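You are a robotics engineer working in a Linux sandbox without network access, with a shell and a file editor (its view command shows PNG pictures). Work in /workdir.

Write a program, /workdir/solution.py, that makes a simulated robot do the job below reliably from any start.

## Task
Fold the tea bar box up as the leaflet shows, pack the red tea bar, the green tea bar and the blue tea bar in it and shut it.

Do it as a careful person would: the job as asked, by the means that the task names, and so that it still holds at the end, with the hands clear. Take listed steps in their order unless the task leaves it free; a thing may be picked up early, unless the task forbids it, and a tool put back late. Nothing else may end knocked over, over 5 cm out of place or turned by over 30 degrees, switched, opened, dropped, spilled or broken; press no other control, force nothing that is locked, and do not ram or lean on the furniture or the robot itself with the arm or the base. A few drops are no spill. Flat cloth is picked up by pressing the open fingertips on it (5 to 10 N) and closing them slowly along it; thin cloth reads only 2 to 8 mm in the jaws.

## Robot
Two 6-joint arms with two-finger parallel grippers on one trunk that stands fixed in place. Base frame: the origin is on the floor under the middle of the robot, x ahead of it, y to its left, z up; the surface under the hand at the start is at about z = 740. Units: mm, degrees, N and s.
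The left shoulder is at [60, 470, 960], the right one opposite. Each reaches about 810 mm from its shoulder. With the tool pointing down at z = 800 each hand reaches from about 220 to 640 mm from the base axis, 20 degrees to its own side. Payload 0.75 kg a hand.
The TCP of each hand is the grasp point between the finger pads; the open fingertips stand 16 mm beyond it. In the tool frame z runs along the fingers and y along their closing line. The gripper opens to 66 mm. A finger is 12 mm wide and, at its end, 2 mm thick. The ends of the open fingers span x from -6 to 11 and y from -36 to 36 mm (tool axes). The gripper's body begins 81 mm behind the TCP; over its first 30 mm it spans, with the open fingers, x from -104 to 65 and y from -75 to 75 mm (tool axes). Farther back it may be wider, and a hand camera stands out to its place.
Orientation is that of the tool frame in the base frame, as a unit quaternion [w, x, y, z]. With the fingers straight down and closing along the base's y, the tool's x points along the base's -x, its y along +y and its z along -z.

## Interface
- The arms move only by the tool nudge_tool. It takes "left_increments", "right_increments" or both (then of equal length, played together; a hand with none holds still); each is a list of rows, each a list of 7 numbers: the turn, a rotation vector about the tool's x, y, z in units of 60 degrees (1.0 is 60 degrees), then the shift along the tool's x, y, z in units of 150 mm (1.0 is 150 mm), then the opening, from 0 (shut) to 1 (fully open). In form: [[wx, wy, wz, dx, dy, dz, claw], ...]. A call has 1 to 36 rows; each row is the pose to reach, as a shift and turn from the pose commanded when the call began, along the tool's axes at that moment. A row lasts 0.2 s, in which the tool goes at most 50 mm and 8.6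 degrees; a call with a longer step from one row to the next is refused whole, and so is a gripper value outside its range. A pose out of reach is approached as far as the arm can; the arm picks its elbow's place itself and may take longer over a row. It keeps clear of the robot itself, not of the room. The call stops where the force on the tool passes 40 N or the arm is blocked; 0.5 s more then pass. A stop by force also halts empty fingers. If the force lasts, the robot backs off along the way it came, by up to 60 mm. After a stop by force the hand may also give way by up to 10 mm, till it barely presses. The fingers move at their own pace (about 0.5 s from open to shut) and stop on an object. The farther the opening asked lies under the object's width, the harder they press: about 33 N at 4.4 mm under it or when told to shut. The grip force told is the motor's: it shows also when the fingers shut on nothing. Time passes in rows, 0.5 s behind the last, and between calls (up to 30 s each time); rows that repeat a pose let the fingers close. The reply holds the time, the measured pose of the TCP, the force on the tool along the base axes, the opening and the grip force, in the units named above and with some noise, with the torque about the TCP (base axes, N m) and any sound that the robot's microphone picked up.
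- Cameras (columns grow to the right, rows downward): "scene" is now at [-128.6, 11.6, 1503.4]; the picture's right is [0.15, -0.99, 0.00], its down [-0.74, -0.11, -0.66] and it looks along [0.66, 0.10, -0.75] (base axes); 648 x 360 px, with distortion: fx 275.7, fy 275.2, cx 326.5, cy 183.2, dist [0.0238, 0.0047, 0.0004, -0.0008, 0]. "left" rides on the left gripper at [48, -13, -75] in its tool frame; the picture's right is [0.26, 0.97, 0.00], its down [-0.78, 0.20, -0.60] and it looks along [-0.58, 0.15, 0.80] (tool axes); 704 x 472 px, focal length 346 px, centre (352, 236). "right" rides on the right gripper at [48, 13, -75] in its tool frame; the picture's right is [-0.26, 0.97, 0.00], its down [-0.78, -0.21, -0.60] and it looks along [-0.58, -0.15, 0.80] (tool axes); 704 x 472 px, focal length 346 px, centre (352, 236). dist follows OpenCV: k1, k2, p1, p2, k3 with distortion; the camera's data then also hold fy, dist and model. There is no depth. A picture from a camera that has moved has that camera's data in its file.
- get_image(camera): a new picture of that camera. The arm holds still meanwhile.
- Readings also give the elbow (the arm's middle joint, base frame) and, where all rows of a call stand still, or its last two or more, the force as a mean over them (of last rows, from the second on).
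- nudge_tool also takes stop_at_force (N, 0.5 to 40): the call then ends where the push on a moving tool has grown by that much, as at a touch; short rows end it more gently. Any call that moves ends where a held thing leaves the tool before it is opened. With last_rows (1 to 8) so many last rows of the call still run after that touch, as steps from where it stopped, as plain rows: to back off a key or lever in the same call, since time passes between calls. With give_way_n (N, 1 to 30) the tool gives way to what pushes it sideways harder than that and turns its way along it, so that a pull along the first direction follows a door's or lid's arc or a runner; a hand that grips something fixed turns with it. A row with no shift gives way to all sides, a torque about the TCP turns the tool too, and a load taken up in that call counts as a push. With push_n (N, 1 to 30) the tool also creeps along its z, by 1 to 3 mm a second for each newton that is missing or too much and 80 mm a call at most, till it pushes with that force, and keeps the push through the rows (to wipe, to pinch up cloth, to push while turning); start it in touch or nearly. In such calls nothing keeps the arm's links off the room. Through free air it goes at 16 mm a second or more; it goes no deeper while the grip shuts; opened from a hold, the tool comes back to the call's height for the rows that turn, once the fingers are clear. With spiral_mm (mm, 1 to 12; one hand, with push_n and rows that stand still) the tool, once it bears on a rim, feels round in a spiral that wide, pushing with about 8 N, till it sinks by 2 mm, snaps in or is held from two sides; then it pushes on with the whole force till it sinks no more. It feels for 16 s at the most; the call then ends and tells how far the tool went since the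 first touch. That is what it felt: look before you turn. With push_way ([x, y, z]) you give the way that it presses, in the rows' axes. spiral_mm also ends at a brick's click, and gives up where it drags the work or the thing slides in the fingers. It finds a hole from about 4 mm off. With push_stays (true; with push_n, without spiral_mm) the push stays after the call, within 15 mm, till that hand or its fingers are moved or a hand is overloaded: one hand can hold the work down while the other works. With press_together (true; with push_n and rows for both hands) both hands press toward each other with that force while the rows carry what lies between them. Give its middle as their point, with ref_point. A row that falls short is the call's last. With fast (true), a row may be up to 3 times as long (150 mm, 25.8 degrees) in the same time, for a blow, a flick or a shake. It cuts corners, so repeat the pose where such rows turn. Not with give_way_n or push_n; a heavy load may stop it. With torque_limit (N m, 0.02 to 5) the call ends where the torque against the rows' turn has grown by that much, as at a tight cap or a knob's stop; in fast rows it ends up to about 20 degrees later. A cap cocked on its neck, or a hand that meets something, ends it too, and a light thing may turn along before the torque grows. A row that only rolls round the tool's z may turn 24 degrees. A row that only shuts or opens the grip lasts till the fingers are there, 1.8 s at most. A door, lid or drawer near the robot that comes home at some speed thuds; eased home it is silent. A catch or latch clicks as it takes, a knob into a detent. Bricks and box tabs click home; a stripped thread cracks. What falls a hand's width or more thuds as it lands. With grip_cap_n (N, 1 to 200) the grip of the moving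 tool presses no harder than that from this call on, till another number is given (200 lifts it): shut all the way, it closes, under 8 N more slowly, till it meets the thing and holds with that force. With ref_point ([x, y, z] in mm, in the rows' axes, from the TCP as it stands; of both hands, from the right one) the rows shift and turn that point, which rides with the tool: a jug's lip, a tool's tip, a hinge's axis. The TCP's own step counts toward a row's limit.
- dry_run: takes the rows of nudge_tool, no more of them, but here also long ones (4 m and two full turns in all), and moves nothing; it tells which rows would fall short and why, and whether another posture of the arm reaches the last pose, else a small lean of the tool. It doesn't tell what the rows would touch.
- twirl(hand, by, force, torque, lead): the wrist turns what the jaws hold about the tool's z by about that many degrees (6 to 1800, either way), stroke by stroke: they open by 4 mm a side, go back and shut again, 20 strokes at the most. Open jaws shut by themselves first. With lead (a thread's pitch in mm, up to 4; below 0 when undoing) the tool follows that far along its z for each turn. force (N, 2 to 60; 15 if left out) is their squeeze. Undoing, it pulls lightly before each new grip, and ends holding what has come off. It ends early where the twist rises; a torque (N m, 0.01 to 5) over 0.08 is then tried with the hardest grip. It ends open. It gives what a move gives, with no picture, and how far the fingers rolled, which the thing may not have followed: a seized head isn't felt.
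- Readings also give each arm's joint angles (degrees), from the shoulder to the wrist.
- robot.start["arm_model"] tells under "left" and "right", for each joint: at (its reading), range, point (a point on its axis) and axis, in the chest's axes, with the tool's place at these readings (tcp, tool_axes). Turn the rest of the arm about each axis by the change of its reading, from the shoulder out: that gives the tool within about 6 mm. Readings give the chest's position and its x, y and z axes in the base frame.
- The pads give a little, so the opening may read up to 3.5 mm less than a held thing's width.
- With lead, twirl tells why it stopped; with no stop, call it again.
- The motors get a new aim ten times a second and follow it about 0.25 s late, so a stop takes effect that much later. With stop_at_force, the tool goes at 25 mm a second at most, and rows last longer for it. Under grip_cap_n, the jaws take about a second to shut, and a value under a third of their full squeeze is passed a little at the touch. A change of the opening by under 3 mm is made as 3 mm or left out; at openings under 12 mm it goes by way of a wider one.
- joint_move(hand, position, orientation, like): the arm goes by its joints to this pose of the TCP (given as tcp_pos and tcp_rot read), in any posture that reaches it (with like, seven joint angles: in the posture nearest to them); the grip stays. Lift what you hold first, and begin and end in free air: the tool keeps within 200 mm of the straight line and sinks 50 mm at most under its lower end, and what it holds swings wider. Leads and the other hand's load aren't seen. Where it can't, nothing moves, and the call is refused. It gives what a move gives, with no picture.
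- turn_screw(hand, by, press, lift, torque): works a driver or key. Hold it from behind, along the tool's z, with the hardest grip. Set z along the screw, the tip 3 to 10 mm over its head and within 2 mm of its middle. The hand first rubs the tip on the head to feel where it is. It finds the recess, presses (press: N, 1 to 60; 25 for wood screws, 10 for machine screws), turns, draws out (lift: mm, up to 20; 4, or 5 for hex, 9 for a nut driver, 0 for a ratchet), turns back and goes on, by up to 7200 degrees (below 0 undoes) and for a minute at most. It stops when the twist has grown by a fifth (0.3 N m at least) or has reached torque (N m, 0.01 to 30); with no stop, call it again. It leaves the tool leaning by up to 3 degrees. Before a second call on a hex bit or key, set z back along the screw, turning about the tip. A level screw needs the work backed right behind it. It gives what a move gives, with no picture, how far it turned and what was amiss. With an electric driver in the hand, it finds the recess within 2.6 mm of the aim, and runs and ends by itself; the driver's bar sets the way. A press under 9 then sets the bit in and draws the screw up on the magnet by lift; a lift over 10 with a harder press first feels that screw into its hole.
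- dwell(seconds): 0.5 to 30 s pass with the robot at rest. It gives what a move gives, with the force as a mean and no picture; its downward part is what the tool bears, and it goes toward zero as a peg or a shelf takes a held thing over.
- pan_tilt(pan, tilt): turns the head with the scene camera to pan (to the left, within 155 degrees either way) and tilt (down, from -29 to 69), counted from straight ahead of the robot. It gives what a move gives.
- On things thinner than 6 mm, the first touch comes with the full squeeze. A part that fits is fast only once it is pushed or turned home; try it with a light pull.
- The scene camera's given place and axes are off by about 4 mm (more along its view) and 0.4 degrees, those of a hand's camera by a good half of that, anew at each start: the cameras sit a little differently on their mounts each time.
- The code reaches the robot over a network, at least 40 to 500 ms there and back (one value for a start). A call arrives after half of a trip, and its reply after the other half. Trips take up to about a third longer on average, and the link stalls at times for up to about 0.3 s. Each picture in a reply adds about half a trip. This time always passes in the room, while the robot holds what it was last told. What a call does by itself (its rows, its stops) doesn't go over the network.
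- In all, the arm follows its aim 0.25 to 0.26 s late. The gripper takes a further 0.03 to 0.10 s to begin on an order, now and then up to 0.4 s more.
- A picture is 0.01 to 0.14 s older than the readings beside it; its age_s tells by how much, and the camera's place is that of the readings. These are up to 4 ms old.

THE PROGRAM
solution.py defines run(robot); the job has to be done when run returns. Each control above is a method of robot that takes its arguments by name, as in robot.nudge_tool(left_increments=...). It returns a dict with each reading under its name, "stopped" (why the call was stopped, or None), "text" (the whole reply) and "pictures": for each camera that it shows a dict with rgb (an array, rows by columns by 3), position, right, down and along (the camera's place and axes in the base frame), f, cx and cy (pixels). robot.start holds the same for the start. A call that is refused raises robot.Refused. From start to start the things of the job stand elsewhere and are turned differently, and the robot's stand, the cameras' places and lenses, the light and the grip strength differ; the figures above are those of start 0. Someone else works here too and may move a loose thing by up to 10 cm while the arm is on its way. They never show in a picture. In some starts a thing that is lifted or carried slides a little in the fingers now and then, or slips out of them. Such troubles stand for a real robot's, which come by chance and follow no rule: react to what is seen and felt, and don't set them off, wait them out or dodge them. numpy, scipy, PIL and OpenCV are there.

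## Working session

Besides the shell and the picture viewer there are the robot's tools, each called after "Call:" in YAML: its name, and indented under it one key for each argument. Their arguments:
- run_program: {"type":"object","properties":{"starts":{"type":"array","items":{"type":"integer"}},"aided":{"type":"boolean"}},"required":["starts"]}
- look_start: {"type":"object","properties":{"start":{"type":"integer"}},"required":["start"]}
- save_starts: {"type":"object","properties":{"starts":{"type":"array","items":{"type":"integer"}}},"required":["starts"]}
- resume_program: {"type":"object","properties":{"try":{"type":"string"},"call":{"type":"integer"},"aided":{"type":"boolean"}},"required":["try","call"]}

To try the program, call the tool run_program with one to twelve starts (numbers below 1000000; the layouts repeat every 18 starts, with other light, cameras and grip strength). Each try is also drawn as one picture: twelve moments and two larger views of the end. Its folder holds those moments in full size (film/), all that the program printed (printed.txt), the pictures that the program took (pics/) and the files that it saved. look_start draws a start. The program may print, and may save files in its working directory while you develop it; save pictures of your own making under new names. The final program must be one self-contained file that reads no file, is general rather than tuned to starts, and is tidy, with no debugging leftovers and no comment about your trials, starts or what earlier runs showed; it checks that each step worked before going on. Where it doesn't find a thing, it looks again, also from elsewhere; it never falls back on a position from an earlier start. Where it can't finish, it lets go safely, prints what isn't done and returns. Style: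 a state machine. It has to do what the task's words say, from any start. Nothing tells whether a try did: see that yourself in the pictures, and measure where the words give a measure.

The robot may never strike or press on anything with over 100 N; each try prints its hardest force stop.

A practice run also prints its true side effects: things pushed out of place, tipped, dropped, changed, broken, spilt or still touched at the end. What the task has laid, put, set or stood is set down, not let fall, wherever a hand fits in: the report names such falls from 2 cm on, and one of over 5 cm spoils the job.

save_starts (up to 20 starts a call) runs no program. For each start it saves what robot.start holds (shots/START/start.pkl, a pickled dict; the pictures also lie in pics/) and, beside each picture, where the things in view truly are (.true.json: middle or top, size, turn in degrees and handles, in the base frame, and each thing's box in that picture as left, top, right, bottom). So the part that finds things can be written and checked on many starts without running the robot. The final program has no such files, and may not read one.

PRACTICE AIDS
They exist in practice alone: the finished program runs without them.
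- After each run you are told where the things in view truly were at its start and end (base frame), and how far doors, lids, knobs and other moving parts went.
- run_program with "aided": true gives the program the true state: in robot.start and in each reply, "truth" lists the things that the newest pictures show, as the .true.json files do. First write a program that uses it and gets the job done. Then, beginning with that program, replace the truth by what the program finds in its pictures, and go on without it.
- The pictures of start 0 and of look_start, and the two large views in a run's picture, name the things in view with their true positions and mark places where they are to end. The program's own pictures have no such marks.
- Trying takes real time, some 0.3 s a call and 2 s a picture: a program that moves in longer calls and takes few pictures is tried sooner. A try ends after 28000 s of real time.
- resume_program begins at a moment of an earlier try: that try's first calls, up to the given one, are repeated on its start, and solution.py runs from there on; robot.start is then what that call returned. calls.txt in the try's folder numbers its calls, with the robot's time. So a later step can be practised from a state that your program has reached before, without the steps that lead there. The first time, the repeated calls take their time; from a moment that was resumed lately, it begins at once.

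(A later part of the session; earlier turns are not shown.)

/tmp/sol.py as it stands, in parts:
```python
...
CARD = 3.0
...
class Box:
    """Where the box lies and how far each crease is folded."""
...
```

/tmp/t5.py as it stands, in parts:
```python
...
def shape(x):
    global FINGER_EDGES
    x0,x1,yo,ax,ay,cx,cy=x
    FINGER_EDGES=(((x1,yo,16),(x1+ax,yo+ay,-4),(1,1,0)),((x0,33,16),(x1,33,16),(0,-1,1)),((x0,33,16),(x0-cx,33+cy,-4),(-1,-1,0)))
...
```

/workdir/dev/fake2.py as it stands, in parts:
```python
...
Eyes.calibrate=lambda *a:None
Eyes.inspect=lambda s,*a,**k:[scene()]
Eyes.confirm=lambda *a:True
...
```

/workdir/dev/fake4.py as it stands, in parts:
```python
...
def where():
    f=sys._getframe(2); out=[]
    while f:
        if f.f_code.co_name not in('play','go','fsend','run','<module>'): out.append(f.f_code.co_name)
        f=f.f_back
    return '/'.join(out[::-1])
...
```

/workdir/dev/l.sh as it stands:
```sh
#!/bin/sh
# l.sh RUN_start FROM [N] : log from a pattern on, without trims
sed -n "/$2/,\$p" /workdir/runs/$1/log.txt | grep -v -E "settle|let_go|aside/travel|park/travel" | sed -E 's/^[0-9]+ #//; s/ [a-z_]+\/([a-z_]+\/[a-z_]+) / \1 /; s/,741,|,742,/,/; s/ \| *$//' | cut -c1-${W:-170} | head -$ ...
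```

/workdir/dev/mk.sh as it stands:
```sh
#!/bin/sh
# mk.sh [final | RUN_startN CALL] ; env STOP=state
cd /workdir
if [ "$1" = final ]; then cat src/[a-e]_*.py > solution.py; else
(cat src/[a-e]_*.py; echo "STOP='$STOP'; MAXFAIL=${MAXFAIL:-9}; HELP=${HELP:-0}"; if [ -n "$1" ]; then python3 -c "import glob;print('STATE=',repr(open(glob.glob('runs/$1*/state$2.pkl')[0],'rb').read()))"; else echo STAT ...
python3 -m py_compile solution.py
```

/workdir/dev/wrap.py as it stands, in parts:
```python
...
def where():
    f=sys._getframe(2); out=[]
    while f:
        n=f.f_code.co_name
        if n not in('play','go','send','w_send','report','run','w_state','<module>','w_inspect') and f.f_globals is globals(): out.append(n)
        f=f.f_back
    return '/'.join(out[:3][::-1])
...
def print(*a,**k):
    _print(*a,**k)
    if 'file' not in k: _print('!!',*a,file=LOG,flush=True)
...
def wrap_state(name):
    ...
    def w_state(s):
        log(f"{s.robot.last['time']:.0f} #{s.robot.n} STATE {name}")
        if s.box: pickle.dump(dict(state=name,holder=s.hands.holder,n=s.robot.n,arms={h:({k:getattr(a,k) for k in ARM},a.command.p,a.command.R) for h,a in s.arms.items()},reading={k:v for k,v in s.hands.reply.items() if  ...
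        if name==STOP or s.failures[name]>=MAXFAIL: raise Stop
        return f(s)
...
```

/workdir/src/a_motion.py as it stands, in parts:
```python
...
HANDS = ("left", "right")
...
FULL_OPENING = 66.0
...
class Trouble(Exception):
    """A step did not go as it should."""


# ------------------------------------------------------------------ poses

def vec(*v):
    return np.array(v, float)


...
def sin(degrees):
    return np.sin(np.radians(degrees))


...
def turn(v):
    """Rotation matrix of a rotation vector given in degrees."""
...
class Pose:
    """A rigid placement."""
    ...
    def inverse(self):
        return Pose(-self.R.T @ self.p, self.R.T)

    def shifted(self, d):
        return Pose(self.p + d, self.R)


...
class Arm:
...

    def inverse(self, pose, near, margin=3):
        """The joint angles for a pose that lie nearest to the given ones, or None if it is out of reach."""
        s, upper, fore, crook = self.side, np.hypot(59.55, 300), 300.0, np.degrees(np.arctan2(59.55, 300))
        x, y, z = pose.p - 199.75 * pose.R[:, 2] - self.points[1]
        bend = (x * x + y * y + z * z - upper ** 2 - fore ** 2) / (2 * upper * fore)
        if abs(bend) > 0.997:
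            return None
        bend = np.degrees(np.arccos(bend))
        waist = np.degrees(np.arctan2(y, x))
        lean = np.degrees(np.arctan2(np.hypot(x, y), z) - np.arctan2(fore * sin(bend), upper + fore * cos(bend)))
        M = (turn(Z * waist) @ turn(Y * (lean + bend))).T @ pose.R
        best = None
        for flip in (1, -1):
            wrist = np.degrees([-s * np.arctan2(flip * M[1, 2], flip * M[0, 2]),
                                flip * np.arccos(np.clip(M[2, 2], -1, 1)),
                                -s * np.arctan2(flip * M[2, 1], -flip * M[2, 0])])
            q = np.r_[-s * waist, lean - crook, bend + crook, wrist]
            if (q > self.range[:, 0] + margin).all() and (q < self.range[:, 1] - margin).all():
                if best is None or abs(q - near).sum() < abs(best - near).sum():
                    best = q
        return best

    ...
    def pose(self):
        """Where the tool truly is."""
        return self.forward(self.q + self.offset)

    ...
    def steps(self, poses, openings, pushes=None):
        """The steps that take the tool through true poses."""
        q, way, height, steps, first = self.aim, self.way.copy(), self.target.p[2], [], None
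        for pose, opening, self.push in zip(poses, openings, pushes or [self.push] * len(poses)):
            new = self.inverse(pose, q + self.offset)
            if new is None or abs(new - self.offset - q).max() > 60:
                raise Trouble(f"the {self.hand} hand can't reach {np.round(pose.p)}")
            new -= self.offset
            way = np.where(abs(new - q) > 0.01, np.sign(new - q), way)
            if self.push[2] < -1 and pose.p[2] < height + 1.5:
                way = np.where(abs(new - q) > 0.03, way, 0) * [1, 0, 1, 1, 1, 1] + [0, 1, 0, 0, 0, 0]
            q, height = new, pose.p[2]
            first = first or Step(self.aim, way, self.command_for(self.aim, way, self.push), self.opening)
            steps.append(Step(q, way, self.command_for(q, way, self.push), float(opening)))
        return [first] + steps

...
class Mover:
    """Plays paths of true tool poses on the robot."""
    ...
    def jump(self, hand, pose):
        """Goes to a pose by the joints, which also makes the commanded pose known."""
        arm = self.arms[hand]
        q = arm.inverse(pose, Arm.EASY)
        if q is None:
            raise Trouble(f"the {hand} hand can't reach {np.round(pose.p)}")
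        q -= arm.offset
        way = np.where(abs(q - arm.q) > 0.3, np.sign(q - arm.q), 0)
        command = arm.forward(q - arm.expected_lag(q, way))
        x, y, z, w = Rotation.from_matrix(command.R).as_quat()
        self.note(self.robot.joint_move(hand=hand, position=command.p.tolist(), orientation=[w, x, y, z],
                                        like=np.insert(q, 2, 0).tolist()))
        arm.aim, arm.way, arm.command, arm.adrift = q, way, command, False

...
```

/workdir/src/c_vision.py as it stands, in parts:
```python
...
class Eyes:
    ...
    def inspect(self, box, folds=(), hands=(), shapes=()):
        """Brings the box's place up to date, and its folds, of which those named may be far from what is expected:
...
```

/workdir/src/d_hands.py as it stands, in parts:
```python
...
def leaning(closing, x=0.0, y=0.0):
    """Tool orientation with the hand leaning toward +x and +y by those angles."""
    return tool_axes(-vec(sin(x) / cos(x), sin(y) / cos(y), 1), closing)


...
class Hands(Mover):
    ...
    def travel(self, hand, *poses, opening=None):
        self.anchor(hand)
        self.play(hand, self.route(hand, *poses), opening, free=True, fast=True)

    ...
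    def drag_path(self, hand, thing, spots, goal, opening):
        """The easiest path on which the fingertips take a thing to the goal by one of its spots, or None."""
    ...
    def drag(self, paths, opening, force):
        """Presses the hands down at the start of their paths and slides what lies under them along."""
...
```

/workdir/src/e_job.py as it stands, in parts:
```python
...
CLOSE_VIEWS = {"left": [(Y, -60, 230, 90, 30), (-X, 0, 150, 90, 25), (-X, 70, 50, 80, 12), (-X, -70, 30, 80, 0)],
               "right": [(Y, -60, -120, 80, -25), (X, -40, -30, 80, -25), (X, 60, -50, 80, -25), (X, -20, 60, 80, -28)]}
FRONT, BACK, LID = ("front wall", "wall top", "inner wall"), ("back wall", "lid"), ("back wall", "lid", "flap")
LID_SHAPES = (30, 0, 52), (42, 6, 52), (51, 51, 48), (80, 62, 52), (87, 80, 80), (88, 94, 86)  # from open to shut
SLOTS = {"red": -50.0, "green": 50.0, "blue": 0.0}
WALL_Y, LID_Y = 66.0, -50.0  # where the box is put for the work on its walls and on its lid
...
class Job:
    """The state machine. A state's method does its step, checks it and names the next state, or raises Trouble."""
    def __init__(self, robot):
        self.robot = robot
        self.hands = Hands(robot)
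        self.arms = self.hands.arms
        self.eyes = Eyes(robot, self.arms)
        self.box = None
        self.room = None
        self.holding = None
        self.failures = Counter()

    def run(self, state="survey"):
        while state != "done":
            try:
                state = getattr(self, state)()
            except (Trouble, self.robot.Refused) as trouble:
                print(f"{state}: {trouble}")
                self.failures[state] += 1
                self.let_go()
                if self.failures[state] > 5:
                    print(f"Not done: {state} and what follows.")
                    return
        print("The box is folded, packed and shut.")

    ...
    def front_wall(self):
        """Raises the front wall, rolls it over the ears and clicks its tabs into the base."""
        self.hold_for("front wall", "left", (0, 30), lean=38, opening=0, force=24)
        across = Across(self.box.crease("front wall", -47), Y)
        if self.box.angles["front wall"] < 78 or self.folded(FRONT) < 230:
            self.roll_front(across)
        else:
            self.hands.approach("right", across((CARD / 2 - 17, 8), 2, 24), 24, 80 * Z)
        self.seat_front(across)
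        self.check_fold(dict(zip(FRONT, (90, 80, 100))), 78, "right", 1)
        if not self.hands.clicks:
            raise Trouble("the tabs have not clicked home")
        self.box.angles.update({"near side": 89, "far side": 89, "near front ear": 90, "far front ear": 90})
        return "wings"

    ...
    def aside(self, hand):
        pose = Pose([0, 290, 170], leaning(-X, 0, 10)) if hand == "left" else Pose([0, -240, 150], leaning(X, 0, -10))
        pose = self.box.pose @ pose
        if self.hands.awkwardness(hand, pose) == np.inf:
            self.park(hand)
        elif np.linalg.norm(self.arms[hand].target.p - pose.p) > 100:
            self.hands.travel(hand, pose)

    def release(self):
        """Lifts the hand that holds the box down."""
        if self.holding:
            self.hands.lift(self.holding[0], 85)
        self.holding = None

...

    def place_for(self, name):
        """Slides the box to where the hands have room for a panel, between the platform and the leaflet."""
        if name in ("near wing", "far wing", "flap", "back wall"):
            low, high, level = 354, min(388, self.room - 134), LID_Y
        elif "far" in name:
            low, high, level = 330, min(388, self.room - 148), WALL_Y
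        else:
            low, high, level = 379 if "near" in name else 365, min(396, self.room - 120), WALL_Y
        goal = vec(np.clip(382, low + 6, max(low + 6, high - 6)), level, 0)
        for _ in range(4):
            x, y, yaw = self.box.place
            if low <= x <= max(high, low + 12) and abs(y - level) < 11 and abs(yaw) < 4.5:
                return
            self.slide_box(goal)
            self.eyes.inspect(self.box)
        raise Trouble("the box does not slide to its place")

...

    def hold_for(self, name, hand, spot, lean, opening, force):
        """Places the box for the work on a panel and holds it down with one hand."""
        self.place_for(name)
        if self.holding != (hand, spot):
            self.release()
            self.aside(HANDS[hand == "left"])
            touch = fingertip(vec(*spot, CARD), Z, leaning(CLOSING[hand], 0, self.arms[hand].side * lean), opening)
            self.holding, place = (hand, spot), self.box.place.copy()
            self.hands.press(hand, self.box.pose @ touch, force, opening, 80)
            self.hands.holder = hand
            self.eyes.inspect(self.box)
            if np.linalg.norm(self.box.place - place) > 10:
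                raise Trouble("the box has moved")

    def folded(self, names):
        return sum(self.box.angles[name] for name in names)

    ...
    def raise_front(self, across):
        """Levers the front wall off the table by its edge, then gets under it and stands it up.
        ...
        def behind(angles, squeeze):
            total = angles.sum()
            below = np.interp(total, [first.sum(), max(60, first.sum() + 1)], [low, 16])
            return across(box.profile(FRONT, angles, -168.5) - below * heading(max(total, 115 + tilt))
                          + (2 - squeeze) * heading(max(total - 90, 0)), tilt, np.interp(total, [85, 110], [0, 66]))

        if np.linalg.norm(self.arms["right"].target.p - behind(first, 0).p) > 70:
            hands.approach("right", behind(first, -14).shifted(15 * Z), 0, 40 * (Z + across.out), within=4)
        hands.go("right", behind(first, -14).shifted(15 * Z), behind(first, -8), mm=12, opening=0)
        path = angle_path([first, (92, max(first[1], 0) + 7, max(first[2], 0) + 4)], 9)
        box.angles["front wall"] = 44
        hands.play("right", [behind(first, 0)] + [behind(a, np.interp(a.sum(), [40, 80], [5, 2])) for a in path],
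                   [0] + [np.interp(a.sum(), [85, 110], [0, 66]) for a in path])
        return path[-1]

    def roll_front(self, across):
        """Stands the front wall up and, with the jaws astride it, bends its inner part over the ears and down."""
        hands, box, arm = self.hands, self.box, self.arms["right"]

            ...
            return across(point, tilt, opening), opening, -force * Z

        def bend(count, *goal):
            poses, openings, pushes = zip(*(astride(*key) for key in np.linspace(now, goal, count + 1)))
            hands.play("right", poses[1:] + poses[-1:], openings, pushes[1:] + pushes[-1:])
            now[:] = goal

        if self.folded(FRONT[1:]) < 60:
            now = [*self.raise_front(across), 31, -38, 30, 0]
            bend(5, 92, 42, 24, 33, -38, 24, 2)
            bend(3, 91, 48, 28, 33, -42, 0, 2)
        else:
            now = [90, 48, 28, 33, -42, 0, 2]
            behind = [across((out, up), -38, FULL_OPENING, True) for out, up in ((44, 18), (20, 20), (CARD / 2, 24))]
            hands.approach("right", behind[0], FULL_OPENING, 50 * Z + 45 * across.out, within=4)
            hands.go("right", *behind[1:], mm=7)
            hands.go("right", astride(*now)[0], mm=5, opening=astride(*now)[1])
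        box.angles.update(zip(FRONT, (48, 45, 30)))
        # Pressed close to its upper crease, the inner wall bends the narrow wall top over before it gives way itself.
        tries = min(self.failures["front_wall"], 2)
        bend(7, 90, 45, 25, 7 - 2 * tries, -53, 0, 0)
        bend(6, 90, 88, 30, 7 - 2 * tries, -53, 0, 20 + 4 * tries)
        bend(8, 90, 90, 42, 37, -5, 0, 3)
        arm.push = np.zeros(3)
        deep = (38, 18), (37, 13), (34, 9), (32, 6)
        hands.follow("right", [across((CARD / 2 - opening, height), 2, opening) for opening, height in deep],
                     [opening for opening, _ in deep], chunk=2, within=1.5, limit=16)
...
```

```bash
cd /workdir; for d in runs/067_start*; do echo -n "${d#runs/067_start}: "; grep "SEE .*\(place_for\|hold_for\)" $d/log.txt | sed -E 's/.*SEE ([a-z_]+)\/(hold_for\/)?([a-z_]+) \[ *([-0-9.]+) +([-0-9.]+) +([-0-9.]+) *\].*/\1 \3 \4 \5 \6/' | awk '{printf "%s%s(%.0f,%.0f,%.1f) ", substr($1,1,2), ($2=="place_for"?"*":""), $3,$4,$5}'; echo; done
```

```text
19: pl*(384,69,0.9) si(384,72,1.8) si*(383,66,1.1) si(383,66,1.2) fr(383,66,0.8) ba(382,66,0.8) fr(381,66,0.6) wi*(391,-39,0.7) wi*(382,-48,-0.1) wi(382,-46,-0.4) ba(388,-44,2.9) 
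20: pl*(385,69,-2.5) si*(384,68,-2.6) si(384,69,-2.7) si*(385,66,1.1) si(385,65,1.1) fr(384,64,1.1) ba(384,64,1.0) fr(384,64,1.0) wi*(385,-36,-1.2) wi*(386,-49,-0.7) wi(387,-49,-0.5) fl*(384,-51,0.7) fl(384,-51,0.7) ba(385,-51,1.2) 
22: pl*(385,60,0.5) si*(382,65,0.5) si(382,65,0.5) si*(383,65,2.9) si(382,64,2.8) fr(385,64,1.4) ba(385,64,1.5) fr(384,64,1.5) wi*(391,-40,0.9) wi*(385,-46,0.1) wi(385,-44,-0.3) fl*(387,-48,3.1) fl(387,-47,3.1) ba*(386,-50,3.0) ba(386,-50,3.0) 
24: pl*(378,64,2.5) si(376,64,3.4) si*(380,67,2.6) si(380,67,2.9) fr(380,66,2.7) ba(379,66,3.0) fr(379,66,2.9) wi*(388,-33,1.2) wi*(387,-46,1.7) wi(388,-45,1.7) fl*(388,-54,3.9) fl*(386,-54,3.3) fl(387,-56,3.6) ba(387,-57,4.0) 
28: pl*(384,76,-2.4) 
29: pl*(384,69,-1.4) si(386,70,-1.8) si(379,71,0.6) fr(379,70,0.6) ba(378,70,0.4) ba*(383,65,0.4) ba(383,65,0.4) fr(382,63,0.4) fr(379,68,0.2) fr(378,71,-0.1) fr(376,74,-0.3) fr(376,75,-0.3) fr*(382,65,-0.7) fr(382,65,-0.7) 
30: pl*(380,71,-1.8) si(378,73,-1.8) si*(380,68,1.1) si(379,68,0.9) fr(380,68,0.5) ba(380,68,0.6) fr(379,68,0.6) wi*(390,-37,0.2) wi*(386,-47,-0.2) wi(386,-47,-0.3) fl*(387,-46,2.3) fl(387,-45,2.3) ba(388,-47,2.3) 
31: pl*(341,62,35.7) pl*(343,64,13.8) pl*(343,65,4.6) pl*(349,64,2.1) si(348,61,2.6) si*(378,66,0.8) si*(381,66,1.0) si(381,66,0.9) fr(380,64,0.8) fr*(351,70,1.1) fr(351,70,1.2) ba(352,71,1.4) ba*(386,66,1.8) ba(386,66,1.9) fr*(377,70,2.4) fr(376,71,2.4) wi*(367,-32,-1.2) wi*(365,-47,-1.5) wi(365,-47,-1.5) ba(368,-44,0.5) 
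32: pl*(372,72,8.2) pl*(380,67,2.6) si(376,69,4.0) si*(378,67,3.5) si*(380,67,2.2) si(380,67,2.5) fr(380,66,2.2) ba(378,66,2.2) fr(378,66,2.3) wi*(385,-33,-0.4) wi*(388,-49,0.2) wi*(384,-48,0.3) wi(385,-48,0.3) fl*(385,-48,2.9) fl(386,-48,3.0) ba(387,-48,2.9) 
33: pl*(377,74,5.3) pl*(381,68,1.3) si(381,69,2.0) si*(383,67,1.8) si(382,67,1.9) fr(383,66,1.6) ba(383,65,1.7) fr(382,66,1.4) wi*(392,-40,1.7) wi*(382,-47,0.9) wi(383,-46,0.6) ba(386,-42,2.5) 
34: pl*(380,70,1.0) si(378,74,1.2) si*(383,69,1.0) si(382,70,1.1) fr(383,70,-1.3) ba(385,70,-0.8) fr(386,70,-1.0) wi*(388,-36,-1.0) wi*(383,-47,-1.3) wi(383,-46,-1.4) ba(387,-44,1.0) 
35: pl*(381,71,1.0) si(383,74,1.8) si*(385,67,0.7) si(384,67,0.8) fr(385,67,0.9) ba(384,68,0.7) fr(383,66,0.7) wi*(391,-40,-0.1) wi*(382,-46,-1.0) wi(382,-46,-1.1) ba(386,-43,1.1) 
```

```bash
cd /workdir; python3 - <<'E'
def sub(f,a,b):
    s=open(f).read(); assert s.count(a)==1,(f,a,s.count(a)); open(f,'w').write(s.replace(a,b))
A,C,D,E='src/a_motion.py','src/c_vision.py','src/d_hands.py','src/e_job.py'
sub(A,'def inverse(self, pose, near, margin=3):','def inverse(self, pose, near, margin=1.5):')
sub(A,'''    """A step did not go as it should."""
''','''    """A step did not go as it should."""


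class OutOfReach(Trouble):
    def __init__(self, hand, pose):
        super().__init__(f"the {hand} hand can't reach {np.round(pose.p)}")
''')
sub(A,'''raise Trouble(f"the {self.hand} hand can't reach {np.round(pose.p)}")''','raise OutOfReach(self.hand, pose)')
sub(A,'''raise Trouble(f"the {hand} hand can't reach {np.round(pose.p)}")''','raise OutOfReach(hand, pose)')
sub(D,'''raise Trouble(f"the {hand} hand can't reach {np.round(pose.p)}")''','raise OutOfReach(hand, pose)')
sub(E,'(X, -20, 60, 80, -28)','(X, -25, 48, 80, -29)')
sub(E,'''LID_SHAPES = (30''','''FRONT_SHAPES = [(wall, rest / 2, rest / 2) for wall in (0, 20, 40, 55, 70, 88) for rest in range(0, 181, 20)]
LID_SHAPES = (30''')
sub(E,'''        self.failures = Counter()
''','''        self.out_of_reach = False
        self.failures = Counter()
        self.troubles = Trouble, robot.Refused, ValueError, cv2.error  # the last two: too little was seen for a fit
''')
sub(E,'''            except (Trouble, self.robot.Refused) as trouble:
                print(f"{state}: {trouble}")
''','''            except self.troubles as trouble:
                print(f"{state}: {trouble}")
                self.out_of_reach = isinstance(trouble, OutOfReach)
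''')
sub(E,'''        except (Trouble, self.robot.Refused) as trouble:
            print(f"While''','''        except self.troubles as trouble:
            print(f"While''')
s=open(E).read(); a=s.index('    def place_for(self, name):'); b=s.index('    def hold_for(')
s=s[:a]+'''    def room_for(self, name):
        """The box's least and greatest x, and its y, for the work on a panel between the platform and the leaflet."""
        if name == "near wing":
            return 354 + 183 * max(sin(self.box.place[2]), 0), min(388, self.room - 134), LID_Y
        if name in ("far wing", "flap", "back wall"):
            return 354, min(388, self.room - 134), LID_Y
        if "far" in name:
            return 330, min(388, self.room - 148), WALL_Y
        return 379 if "near" in name else 365, min(396, self.room - 120), WALL_Y

    def place_for(self, name):
        """Slides the box to where the hands have room for a panel."""
        for _ in range(5):
            (x, y, yaw), (low, high, level) = self.box.place, self.room_for(name)
            if low <= x <= max(high, low + 12) and np.hypot((y - level) / 12, yaw / 4.7) < 1 and not self.out_of_reach:
                return
            self.out_of_reach = False
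            self.slide_box(vec(np.clip(382, low + 6, max(low + 6, high - 6)), level, 0))
            self.eyes.inspect(self.box)
        raise Trouble("the box does not slide to its place")

    def slide_box(self, goal):
        """Turning the box takes both hands; one is enough to shift it, or to bring it within reach of both."""
        def path(hand, *spots):
            return self.hands.drag_path(hand, self.box, [vec(x, y, CARD) for x, y in spots], goal, 60)

        self.release()
        flat, yaw = self.box.angles["front wall"] < 20, self.box.place[2]
        paths = {"left": path("left", (0, 183), (45, 160)), "right": path("right", (0, -95 if flat else -15))}
        if abs(yaw) < 3 or None in paths.values():
            depth = (Box.shape.points @ turn(Z * yaw)[0]).max() if abs(yaw) > 6 else 0
            goal = vec(min(goal[0], self.room - 12 - depth), goal[1], yaw)
            paths = {"left": path("left", (0, 40), (50, 40)) if flat else path("left", (0, 5))}
        for hand in HANDS:
            self.aside(hand)
        self.hands.drag(paths, 60, 14 if len(paths) == 1 else 11)
        self.box.place[:] = goal
        for hand in paths:
            self.aside(hand)

'''+s[b:]
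open(E,'w').write(s)
sub(E,'''        self.hold_for("front wall", "left"''','''        if self.failures["front_wall"]:
            self.hands.travel("right", self.box.pose @ Pose([-20, -20, 150], leaning(X, 0, -15)), opening=FULL_OPENING)
            self.eyes.inspect(self.box, FRONT, ["right"], FRONT_SHAPES)
            self.aside("right")
        self.hold_for("front wall", "left"''')
sub(E,'''        box.angles["front wall"] = 44
''','')
sub(E,'''for a in path])
        return path[-1]''','''for a in path])
        box.angles.update(zip(FRONT, path[-1]))
        self.eyes.inspect(box, FRONT, shapes=[(wall, *path[-1][1:]) for wall in (0, 20, 40, 60, 75, 88)])
        if self.folded(FRONT) < 85:
            raise Trouble("the front wall has slipped off the finger")
        return path[-1]''')
sub(E,'''        box.angles.update(zip(FRONT, (48, 45, 30)))
''','')
E
awk 'length>120{print FILENAME": "FNR}' src/*.py
sed -i 's/^Eyes.inspect=lambda s,\*a,\*\*k:\[scene()\]/Eyes.inspect=lambda s,*a,**k:[scene()]/' dev/fake2.py
(timeout 550 python3 dev/fake2.py place_blank 0 > /dev/null; timeout 550 python3 dev/fake2.py sides 0 1 2 3 4 5 6 7 8 > /tmp/a.txt 2>&1 &); timeout 550 python3 dev/fake2.py sides 9 10 11 12 13 14 15 16 17 > /tmp/b.txt 2>&1; sleep 8; cat /tmp/a.txt /tmp/b.txt | sed -E 's/(red|green|blue)1\[[^>]*>\[[^]]*\]//g' | cut -c1-220
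```

```text
== 0 The box is folded, packed and shut.
 room 700.0 [29, 232] card2[400.  58.  -9.]>[382.  66.   0.]
== 1 The box is folded, packed and shut.
 room 588.0 [38, 309]   (gap 18) card2[388. 113.  14.]>[382.  66.   0.]
== 2 The box is folded, packed and shut.
 room 648.0 [39, 309]   card2[389.  95. -15.]>[382.  66.   0.]
== 3 The box is folded, packed and shut.
 room 584.0 [44, 372]    card2[415.  97. -14.]>[382.  66.   0.]
== 4 The box is folded, packed and shut.
 room 560.0 [34, 268]  card2[404.  11.  -6.]>[382.  66.   0.]
== 5 The box is folded, packed and shut.
 room 604.0 [29, 243] card2[411.  59.  30.]>[382.  66.   0.]
== 6 The box is folded, packed and shut.
 room 560.0 [38, 313]   card2[389.  88.  19.]>[382.  66.   0.]
== 7 The box is folded, packed and shut.
 room 540.0 [39, 323]   card2[277.  56.   9.]>[382.  66.   0.]
== 8 The box is folded, packed and shut.
 room 692.0 [44, 372]   card1[472. 231.  12.]>[382.  66.  12.] card2[382.  66.  12.]>[382.  66.   0.]
== 9 The box is folded, packed and shut.
 room 620.0 [40, 340]    card1[405. 156.  -2.]>[382.  66.  -2.]
== 10 The box is folded, packed and shut.
 room 620.0 [39, 321]   card2[414. 146. -15.]>[382.  66.   0.]
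== 11 The box is folded, packed and shut.
 room 700.0 [39, 322]   card2[436. 105. -10.]>[382.  66.   0.]
== 12 The box is folded, packed and shut.
 room 568.0 [35, 298]   (gap 5) card1[347. 116.  -2.]>[382.  66.  -2.]
== 13 The box is folded, packed and shut.
 room 504.0 [39, 345]   (gap 2) card2[267.  55.  34.]>[350.  66.   0.]
== 14 The box is folded, packed and shut.
 room 640.0 [43, 364]    card2[354. 104.  27.]>[382.  66.   0.]
== 15 The box is folded, packed and shut.
 room 620.0 [39, 338]    card1[292. 172.   2.]>[382.  66.   2.]
== 16 The box is folded, packed and shut.
 room 592.0 [43, 366]    card2[370. 164.  16.]>[382.  66.   0.]
== 17 The box is folded, packed and shut.
 room 572.0 [39, 334]   card2[327. 184.  22.]>[382.  66.   0.]
```

```bash
cd /workdir; python3 - <<'E'
def sub(f,a,b):
    s=open(f).read(); assert s.count(a)==1,(f,a,s.count(a)); open(f,'w').write(s.replace(a,b))
E='src/e_job.py'
sub(E,'''        paths = {"left": path("left", (0, 183), (45, 160))''','''        if abs(yaw) > 6:  # turned, the blank's corners reach farther toward the leaflet
            goal[0] = min(goal[0], self.room - 12 - (Box.shape.points @ turn(Z * yaw)[0]).max())
        paths = {"left": path("left", (0, 183), (45, 160))''')
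sub(E,'''            depth = (Box.shape.points @ turn(Z * yaw)[0]).max() if abs(yaw) > 6 else 0
            goal = vec(min(goal[0], self.room - 12 - depth), goal[1], yaw)
''','''            goal[2] = yaw
''')
E
(timeout 550 python3 dev/fake2.py all 1 > /tmp/a.txt 2>&1 &); timeout 550 python3 dev/fake2.py all 13 > /tmp/b.txt 2>&1; sleep 5; cat /tmp/a.txt /tmp/b.txt | sed -E 's/(red|green|blue)1\[[^>]*>\[[^]]*\]//g' | cut -c1-260; python3 dev/fake4.py calib
cat > /tmp/extra.py <<'E'
_play=Mover.play
def w_play(self,hand,poses,openings=None,pushes=None,**o):
    if where().endswith('raise_front') and len(poses)>8 and SPLIT:
        for k in range(len(poses)): _play(self,hand,poses[k:k+1],openings[k:k+1],**o)
        return True
    return _play(self,hand,poses,openings,pushes,**o)
Mover.play=w_play
SPLIT=0
E
EXTRA=/tmp/extra.py STOP=wings dev/mk.sh 067_start29 174
```

```text
== 1 The box is folded, packed and shut.
 room 588.0 [231, 1733]   (gap 18) card2[388. 113.  14.]>[382.  66.   0.] card1[382.  66.   0.]>[382. -50.   0.]
     front_wall/roll_front/follow {'hands': 14, 'box': 3}
     front_wall/seat_front {'hands': 17, 'box': 3}
     back_wall/raise_back {'box': 2}
     shut/tuck_lid/approach {'tips': 2}
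     shut/tuck_lid {'box': 1}
     shut/tuck_lid/together {'box': 1}
     shut/press_lid {'box': 6}
     shut/aside/travel {'tips': 1}
== 13 The box is folded, packed and shut.
 room 504.0 [271, 2027]   (gap 2) card2[267.  55.  34.]>[323.  66.   0.] card1[323.  66.   0.]>[350.  66.   0.] card1[350.  66.   0.]>[385.  66.   0.] card1[385.  66.   0.]>[350.  66.   0.] card1[350.  66.   0.]>[385.  66.   0.] card1[385.  66.   0.]>[378.  66
     front_wall/roll_front/follow {'hands': 14, 'box': 3}
     front_wall/seat_front {'hands': 17, 'box': 3}
     back_wall/raise_back {'box': 2}
     shut/tuck_lid/approach {'tips': 2}
     shut/tuck_lid {'box': 1}
     shut/tuck_lid/together {'box': 1}
     shut/press_lid {'box': 6}
     shut/aside/travel {'tips': 1}
== calib
```

Call:
resume_program:
  try: "067_start29"
  call: 174
  aided: true

```text
start 29: the program ran to its end; ended at 358 s after 1 calls; force stops 0; side effects: gs flat box front is still touched; picture: runs/068_start29/film.png
truly, at the start (base frame, mm): tea bar box middle [436.0, 105.0, 741.0], turned -10.0 degrees; tea bar middle [316.0, -95.0, 749.0], turned 118.0 degrees; tea bar box inside top [436.0, 107.0, 743.0], turned -10.0 degrees; tea bar middle [429.0, -189.0, 749.0], turned 53.0 degrees; tea bar middle [632.0, -119.0, 749.0], turned 150.0 degrees; tea bar box inner wall middle [410.0, -38.0, 741.0], turned to 0.0 degrees (shut 90.0, open 0.0); tea bar box wall top middle [414.0, -13.0, 741.0], turned to -0.0 degrees (shut 90.0, open 0.0); tea bar box left front ear middle [311.0, 30.0, 741.0], turned to -0.0 degrees (shut 90.0, open 0.0); tea bar box front wall middle [419.0, 12.0, 741.0], turned to -0.0 degrees (shut 90.0, open 0.0); tea bar box left side middle [329.0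, 125.0, 741.0], turned to 0.0 degrees (shut 90.0, open 0.0); tea bar box left back ear middle [346.0, 217.0, 741.0], turned to 0.0 degrees (shut 90.0, open 0.0); tea bar box right front ear middle [526.0, -10.0, 741.0], turned to -0.0 degrees (shut 90.0, open 0.0); tea bar box back wall middle [453.0, 198.0, 741.0], turned to -0.0 degrees (shut 90.0, open 0.0); tea bar box left lid wing middle [373.0, 306.0, 741.0], turned to 0.0 degrees (shut 90.0, open 0.0); tea bar box lid middle [469.0, 285.0, 741.0], turned to 0.0 degrees (shut 90.0, open 0.0); tea bar box right side middle [543.0, 85.0, 741.0], turned to 0.0 degrees (shut 90.0, open 0.0)
truly, at the end (base frame, mm): tea bar box middle [384.0, 63.0, 742.0], turned 0.0 degrees; tea bar middle [316.0, -252.0, 749.0], turned 118.0 degrees; tea bar box inside top [384.0, 65.0, 743.0], turned 0.0 degrees; tea bar middle [429.0, -244.0, 749.0], turned 53.0 degrees; tea bar middle [632.0, -119.0, 749.0], turned 150.0 degrees; tea bar box wall top middle [385.0, -57.0, 741.0], turned to 0.4 degrees (shut 90.0, open 0.0); tea bar box front wall middle [385.0, -31.0, 741.0], turned to -0.0 degrees (shut 90.0, open 0.0); tea bar box inner wall middle [385.0, -83.0, 742.0], turned to 0.1 degrees (shut 90.0, open 0.0); tea bar box right front ear middle [444.0, -8.0, 766.0], turned to 84.1 degrees (shut 90.0, open 0.0); tea bar box left front ear middle [323.0, -9.0, 768.0], turned to 83.4 degrees (shut 90.0, open 0.0); tea bar box left back ear middle [320.0, 129.0, 767.0], turned to 93.2 degrees (shut 90.0, open 0.0); tea bar box left side middle [295.0, 62.0, 764.0], turned to 82.5 degrees (shut 90.0, open 0.0); tea bar box back wall middle [384.0, 157.0, 742.0], turned to -0.0 degrees (shut 90.0, open 0.0); tea bar box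 left lid wing middle [284.0, 248.0, 742.0], turned to 0.0 degrees (shut 90.0, open 0.0); tea bar box right side middle [472.0, 63.0, 764.0], turned to 86.0 degrees (shut 90.0, open 0.0); tea bar box lid middle [383.0, 246.0, 742.0], turned to 0.0 degrees (shut 90.0, open 0.0)
truly, parts that move: tea bar box inner wall turns from 90 (shut) to 0 (open) degrees: 0 at the start, 0 to 0.2 on the way, 0.1 at the end; tea bar box wall top turns from 90 (shut) to 0 (open) degrees: -0 at the start, -0.2 to 0.4 on the way, 0.4 at the end; tea bar box left front ear turns from 90 (shut) to 0 (open) degrees: -0 at the start, -53.4 to 154.7 on the way, 83.4 at the end; tea bar box front wall turns from 90 (shut) to 0 (open) degrees: -0 at the start, -0.1 to 0.2 on the way, -0 at the end; tea bar box left side turns from 90 (shut) to 0 (open) degrees: 0 at the start, 0 to 154.4 on the way, 82.5 at the end; tea bar box left back ear turns from 90 (shut) to 0 (open) degrees: 0 at the start, -53.3 to 172 on the way, 93.2 at the end; tea bar box right front ear turns from 90 (shut) to 0 (open) degrees: -0 at the start, -73.7 to 155.5 on the way, 84.1 at the end; tea bar box back wall turns from 90 (shut) to 0 (open) degrees: -0 at the start, -0.1 to 0.2 on the way, -0 at the end
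```

```bash
cd /workdir; cat runs/068_start29/log.txt | cut -c1-200; cat runs/068_start29/printed.txt
```

```text
357 #174 STATE front_wall
!! CRASH Traceback (most recent call last):
  File "solution.py", line 1926, in run
    try: s.run(state)
         ~~~~~^^^^^^^
  File "solution.py", line 1129, in run
    state = getattr(self, state)()
  File "solution.py", line 1914, in w_state
    if s.box: pickle.dump(dict(state=name,holder=s.hands.holder,n=s.robot.n,arms={h:({k:getattr(a,k) for k in ARM},a.command.p,a.command.R) for h,a in s.arms.items()},reading={k:v for k,v in s.hands.r
              ~~~~~~~~~~~^^^^^^^^^^^^^^^^^^^^^^^^^^^^^^^^^^^^^^^^^^^^^^^^^^^^^^^^^^^^^^^^^^^^^^^^^^^^^^^^^^^^^^^^^^^^^^^^^^^^^^^^^^^^^^^^^^^^^^^^^^^^^^^^^^^^^^^^^^^^^^^^^^^^^^^^^^^^^^^^^^^^^^^^^^^^^^^
_pickle.PicklingError: Can't pickle <class '<run_path>.Trouble'>: import of module '<run_path>' failed

357 #174 END
357 #175 SEE end [382.1  63.    0.5] err[-2.3  0.2  0.2] NS=83/82 NFE=85/83 NBE=94/93 FS=86/86 FFE=84/84 FBE=99
```

```bash
cd /workdir; sed -i "s/not in('robot','hands','arms','eyes','box')/not in('robot','hands','arms','eyes','box','troubles')/" dev/wrap.py; EXTRA=/tmp/extra.py STOP=wings dev/mk.sh 067_start29 174
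```

```text
(no output)
```

Call:
resume_program:
  try: "067_start29"
  call: 174
  aided: true

```text
start 29: the program ran to its end; ended at 433 s after 36 calls; force stops 0; side effects: gs flat box is still touched; picture: runs/069_start29/film.png
truly, at the start (base frame, mm): tea bar box middle [436.0, 105.0, 741.0], turned -10.0 degrees; tea bar middle [316.0, -95.0, 749.0], turned 118.0 degrees; tea bar box inside top [436.0, 107.0, 743.0], turned -10.0 degrees; tea bar middle [429.0, -189.0, 749.0], turned 53.0 degrees; tea bar middle [632.0, -119.0, 749.0], turned 150.0 degrees; tea bar box inner wall middle [410.0, -38.0, 741.0], turned to 0.0 degrees (shut 90.0, open 0.0); tea bar box wall top middle [414.0, -13.0, 741.0], turned to -0.0 degrees (shut 90.0, open 0.0); tea bar box left front ear middle [311.0, 30.0, 741.0], turned to -0.0 degrees (shut 90.0, open 0.0); tea bar box front wall middle [419.0, 12.0, 741.0], turned to -0.0 degrees (shut 90.0, open 0.0); tea bar box left side middle [329.0, 125.0, 741.0], turned to 0.0 degrees (shut 90.0, open 0.0); tea bar box left back ear middle [346.0, 217.0, 741.0], turned to 0.0 degrees (shut 90.0, open 0.0); tea bar box right front ear middle [526.0, -10.0, 741.0], turned to -0.0 degrees (shut 90.0, open 0.0); tea bar box back wall middle [453.0, 198.0, 741.0], turned to -0.0 degrees (shut 90.0, open 0.0); tea bar box left lid wing middle [373.0, 306.0, 741.0], turned to 0.0 degrees (shut 90.0, open 0.0); tea bar box lid middle [469.0, 285.0, 741.0], turned to 0.0 degrees (shut 90.0, open 0.0); tea bar box right side middle [543.0, 85.0, 741.0], turned to 0.0 degrees (shut 90.0, open 0.0)
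truly, at the end (base frame, mm): tea bar box middle [383.0, 64.0, 741.0], turned 0.0 degrees; tea bar middle [316.0, -252.0, 749.0], turned 118.0 degrees; tea bar box inside top [383.0, 66.0, 743.0], turned 0.0 degrees; tea bar middle [429.0, -244.0, 749.0], turned 53.0 degrees; tea bar middle [632.0, -119.0, 749.0], turned 150.0 degrees; tea bar box back wall middle [382.0, 158.0, 742.0], turned to 0.0 degrees (shut 90.0, open 0.0); tea bar box right back ear middle [444.0, 129.0, 764.0], turned to 98.5 degrees (shut 90.0, open 0.0); tea bar box left back ear middle [321.0, 130.0, 764.0], turned to 93.1 degrees (shut 90.0, open 0.0); tea bar box wall top middle [383.0, -5.0, 787.0], turned to 79.9 degrees (shut 90.0, open 0.0); tea bar box left front ear middle [325.0, -5.0, 764.0], turned to 89.6 degrees (shut 90.0, open 0.0); tea bar box inner wall middle [383.0, -1.0, 766.0], turned to 99.1 degrees (shut 90.0, open 0.0); tea bar box front wall middle [383.0, -8.0, 764.0], turned to 89.4 degrees (shut 90.0, open 0.0); tea bar box right side middle [469.0, 64.0, 764.0], turned to 90.3 degrees (shut 90.0, open 0.0); tea bar box left side middle [296.0, 63.0, 764.0], turned to 89.1 degrees (shut 90.0, open 0.0); tea bar box lid middle [382.0, 247.0, 742.0], turned to -0.0 degrees (shut 90.0, open 0.0); tea bar box right lid wing middle [481.0, 250.0, 742.0], turned to 0.0 degrees (shut 90.0, open 0.0)
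truly, parts that move: tea bar box inner wall turns from 90 (shut) to 0 (open) degrees: 0 at the start, -0.1 to 109.9 on the way, 99.1 at the end; tea bar box wall top turns from 90 (shut) to 0 (open) degrees: -0 at the start, -0 to 97.8 on the way, 79.9 at the end; tea bar box left front ear turns from 90 (shut) to 0 (open) degrees: -0 at the start, -0 to 98.5 on the way, 89.6 at the end; tea bar box front wall turns from 90 (shut) to 0 (open) degrees: -0 at the start, -0 to 91.3 on the way, 89.4 at the end; tea bar box left side turns from 90 (shut) to 0 (open) degrees: 0 at the start, 0 to 90.3 on the way, 89.1 at the end; tea bar box left back ear turns from 90 (shut) to 0 (open) degrees: 0 at the start, 0 to 93.2 on the way, 93.1 at the end; tea bar box right front ear turns from 90 (shut) to 0 (open) degrees: -0 at the start, -0 to 103.8 on the way, 89.6 at the end; tea bar box back wall turns from 90 (shut) to 0 (open) degrees: -0 at the start, -0 to -0 on the way, 0 at the end
```

```bash
cd /workdir; W=190 dev/l.sh 069_start29 "STATE front_wall" 90
```

```text
174 STATE front_wall
175 lift/w_play R(2,-103,85) e(1,1,0) F(-1,0,-1) w60 | NS=82 NFE=83 NBE=93 FS=86 FFE=84 box(384,62,0,0) bar(316,-252,749,118,0) bar(429,-244,749,53,0) bar(632,-119,749,150,0) 
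177 approach/w_play L(2,32,11) e(2,0,1) F(-2,2,1) w0
178 press/w_play L(2,32,4) e(2,0,-1) F(3,-4,16) w0
179 press/w_play L(2,32,4) e(2,0,-1) F(4,-5,22) w0
180 SEE front_wall/hold_for [382.1  63.1   0.4] err[-1.7  0.7  0.3] NS=83/82 NFE=85/83 NBE=94/93 FS=86/86 FFE=84/84 FBE=99/98
181 approach/w_play R(-44,-161,10) e(1,-1,1) F(1,1,1) w30
182 press/w_play L(1,32,4) e(1,1,-1) F(4,-3,21) w0 R(-44,-161,4) e(0,-1,-1) F(1,-1,12) w30
183 lever/w_play L(1,33,4) e(1,1,-1) F(1,5,26) w0 R(-44,-152,4) e(0,2,0) F(-1,-11,4) w32
184 lever/w_play L(1,33,4) e(1,1,-1) F(2,0,22) w0 R(-45,-129,48) e(0,-1,-1) F(-1,-9,4) w31 | WT=44 IW=15 
185 lever/w_play L(1,33,4) e(1,1,-1) F(3,-3,24) w0 R(-44,-160,21) e(0,1,1) F(1,1,0) w30 | WT=19 IW=0 
186 raise_front/w_play R(-41,-173,4) e(3,0,0) F(-2,0,1) w0
187 raise_front/w_play R(-40,-80,62) e(5,-1,4) F(0,-4,4) w66 | FW=80 WT=38 IW=8 NFE=88 FFE=88 box(383,64,0,0) 
188 SEE roll_front/raise_front [382.1  63.2   0.5] err[-1.3 -0.4  0.1] FW=84/80 WT=25/38 IW=13/8 NS=83/82 NFE=83/88 NBE=94/93 FS=85/85 FFE=84/88 FBE=99/98
189 bend/w_play R(-41,-63,49) e(4,-1,3) F(0,-2,4) w66 | FW=91 WT=46 IW=11 NFE=96 FFE=93 
190 bend/w_play R(-41,-55,44) e(4,-1,1) F(-1,-2,3) w52 | WT=55 NFE=98 FFE=104 
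191 bend/w_play R(-43,-66,51) e(2,2,3) F(0,0,3) w21 | WT=38 IW=4 NFE=92 FFE=90 
192 bend/w_play R(-43,-66,35) e(2,-1,-1) F(2,2,18) w26 | FW=85 WT=96 IW=8 NS=90 NFE=90 FS=90 
193 bend/w_play R(-43,-53,24) e(2,1,2) F(0,-1,5) w38 | FW=88 WT=98 IW=31 
194 follow/w_play R(-43,-54,17) e(2,1,3) F(0,-1,5) w37 | IW=42 
195 insist/w_play R(-44,-56,13) e(1,-1,-1) F(-1,-2,5) w37 | IW=48 
196 insist/w_play R(-44,-55,13) e(1,-1,-1) F(0,1,3) w37
197 insist/w_play R(-44,-55,12) e(1,0,-1) F(-1,-1,3) w37
198 follow/w_play R(-44,-55,9) e(0,2,2) F(1,0,5) w31 | IW=54 
199 insist/w_play R(-45,-56,5) e(0,1,-2) F(1,2,1) w31 | IW=56 
200 insist/w_play R(-45,-56,5) e(-1,1,-2) F(1,3,0) w31
201 insist/w_play R(-46,-59,4) e(-2,-2,-3) F(0,1,-1) w31 | IW=61 
202 seat_front/w_play R(-47,-65,6) e(-2,3,-3) F(2,6,-1) w8 | FW=90 WT=70 IW=110 
203 seat_front/w_play R(-47,-65,6) e(-2,3,3) F(-2,-1,18) w8 | WT=72 IW=108 
204 seat_front/w_play R(-46,-66,16) e(-1,1,-1) F(0,0,-1) w16 | WT=77 IW=102 
205 seat_front/w_play R(-45,-66,16) e(-1,3,-1) F(1,5,0) w9
206 seat_front/w_play R(-45,-65,12) e(-1,3,9) F(-2,-3,24) w9 | WT=80  heard: click, click
207 seat_front/w_play R(-45,-64,89) e(0,1,-1) F(-1,-1,-1) w22 | IW=99 
209 SEE front_wall/check_fold [380.8  63.3   0.2] err[-2.  -0.3  0.1] FW=92/89 WT=79/80 IW=100/99 NS=85/89 NFE=85/90 NBE=94/93 FS=88/90 FFE=86/90 FBE=99/98
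209 STATE wings
209 END
210 SEE end [380.8  63.3   0.2] err[-1.8 -0.3 -0.1] FW=92/89 WT=79/80 IW=100/99 NS=89/89 NFE=90/90 NBE=94/93 FS=89/90 FFE=90 FBE=99/98
```

```bash
cd /workdir; python3 - <<'E'
def sub(f,a,b):
    s=open(f).read(); assert s.count(a)==1,(f,a,s.count(a)); open(f,'w').write(s.replace(a,b))
E='src/e_job.py'
sub(E,'[low, 16])','[low, 21])')
sub(E,'now = [*self.raise_front(across), 31, -38, 30, 0]','now = [*self.raise_front(across), 26, -38, 30, 0]')
sub(E,'bend(5, 92, 42, 24, 33, -38, 24, 2)','bend(5, 92, 42, 24, 31, -38, 24, 2)')
E
cat > /tmp/extra.py <<'E'
_rf=Job.raise_front; SAB=[0]
def w_rf(self,across):
    SAB[0]=not self.failures['front_wall']
    try: return _rf(self,across)
    finally: SAB[0]=0
Job.raise_front=w_rf
_play=Mover.play
def w_play(self,hand,poses,openings=None,pushes=None,**o):
    if SAB[0] and sys._getframe(1).f_code.co_name=='raise_front':
        poses=[p.shifted(Z*20*(k/len(poses))**2) for k,p in enumerate(poses)]
    return _play(self,hand,poses,openings,pushes,**o)
Mover.play=w_play
E
sed -i "s/'w_send','report'/'w_send','w_play','w_rf','report'/" dev/wrap.py; EXTRA=/tmp/extra.py STOP=wings dev/mk.sh 067_start29 174
```

```text
(no output)
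```

Call:
resume_program:
  try: "067_start29"
  call: 174
  aided: true

```text
start 29: the program ran to its end; ended at 468 s after 53 calls; force stops 0; side effects: gs flat box is still touched; picture: runs/070_start29/film.png
truly, at the start (base frame, mm): tea bar box middle [436.0, 105.0, 741.0], turned -10.0 degrees; tea bar middle [316.0, -95.0, 749.0], turned 118.0 degrees; tea bar box inside top [436.0, 107.0, 743.0], turned -10.0 degrees; tea bar middle [429.0, -189.0, 749.0], turned 53.0 degrees; tea bar middle [632.0, -119.0, 749.0], turned 150.0 degrees; tea bar box inner wall middle [410.0, -38.0, 741.0], turned to 0.0 degrees (shut 90.0, open 0.0); tea bar box wall top middle [414.0, -13.0, 741.0], turned to -0.0 degrees (shut 90.0, open 0.0); tea bar box left front ear middle [311.0, 30.0, 741.0], turned to -0.0 degrees (shut 90.0, open 0.0); tea bar box front wall middle [419.0, 12.0, 741.0], turned to -0.0 degrees (shut 90.0, open 0.0); tea bar box left side middle [329.0, 125.0, 741.0], turned to 0.0 degrees (shut 90.0, open 0.0); tea bar box left back ear middle [346.0, 217.0, 741.0], turned to 0.0 degrees (shut 90.0, open 0.0); tea bar box right front ear middle [526.0, -10.0, 741.0], turned to -0.0 degrees (shut 90.0, open 0.0); tea bar box back wall middle [453.0, 198.0, 741.0], turned to -0.0 degrees (shut 90.0, open 0.0); tea bar box left lid wing middle [373.0, 306.0, 741.0], turned to 0.0 degrees (shut 90.0, open 0.0); tea bar box lid middle [469.0, 285.0, 741.0], turned to 0.0 degrees (shut 90.0, open 0.0); tea bar box right side middle [543.0, 85.0, 741.0], turned to 0.0 degrees (shut 90.0, open 0.0)
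truly, at the end (base frame, mm): tea bar box middle [382.0, 64.0, 741.0], turned 0.0 degrees; tea bar middle [316.0, -252.0, 749.0], turned 118.0 degrees; tea bar box inside top [382.0, 66.0, 743.0], turned 0.0 degrees; tea bar middle [429.0, -244.0, 749.0], turned 53.0 degrees; tea bar middle [632.0, -119.0, 749.0], turned 150.0 degrees; tea bar box back wall middle [382.0, 158.0, 742.0], turned to 0.0 degrees (shut 90.0, open 0.0); tea bar box right back ear middle [443.0, 129.0, 764.0], turned to 98.5 degrees (shut 90.0, open 0.0); tea bar box left back ear middle [320.0, 131.0, 764.0], turned to 93.1 degrees (shut 90.0, open 0.0); tea bar box wall top middle [382.0, -4.0, 787.0], turned to 80.0 degrees (shut 90.0, open 0.0); tea bar box left front ear middle [324.0, -4.0, 764.0], turned to 89.6 degrees (shut 90.0, open 0.0); tea bar box inner wall middle [382.0, -1.0, 766.0], turned to 99.0 degrees (shut 90.0, open 0.0); tea bar box front wall middle [382.0, -8.0, 764.0], turned to 89.4 degrees (shut 90.0, open 0.0); tea bar box right side middle [468.0, 64.0, 764.0], turned to 90.4 degrees (shut 90.0, open 0.0); tea bar box left side middle [295.0, 64.0, 764.0], turned to 89.3 degrees (shut 90.0, open 0.0); tea bar box lid middle [381.0, 247.0, 742.0], turned to -0.0 degrees (shut 90.0, open 0.0); tea bar box right lid wing middle [480.0, 250.0, 742.0], turned to 0.0 degrees (shut 90.0, open 0.0)
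truly, parts that move: tea bar box inner wall turns from 90 (shut) to 0 (open) degrees: 0 at the start, 0 to 109.7 on the way, 99 at the end; tea bar box wall top turns from 90 (shut) to 0 (open) degrees: -0 at the start, -0 to 97.8 on the way, 80 at the end; tea bar box left front ear turns from 90 (shut) to 0 (open) degrees: -0 at the start, -0 to 99 on the way, 89.6 at the end; tea bar box front wall turns from 90 (shut) to 0 (open) degrees: -0 at the start, -0 to 91.4 on the way, 89.4 at the end; tea bar box left side turns from 90 (shut) to 0 (open) degrees: 0 at the start, 0 to 90.4 on the way, 89.3 at the end; tea bar box left back ear turns from 90 (shut) to 0 (open) degrees: 0 at the start, 0 to 93.2 on the way, 93.1 at the end; tea bar box right front ear turns from 90 (shut) to 0 (open) degrees: -0 at the start, -0 to 103.2 on the way, 89.6 at the end; tea bar box back wall turns from 90 (shut) to 0 (open) degrees: -0 at the start, -0 to -0 on the way, 0 at the end
front_wall: the front wall has slipped off the finger
```

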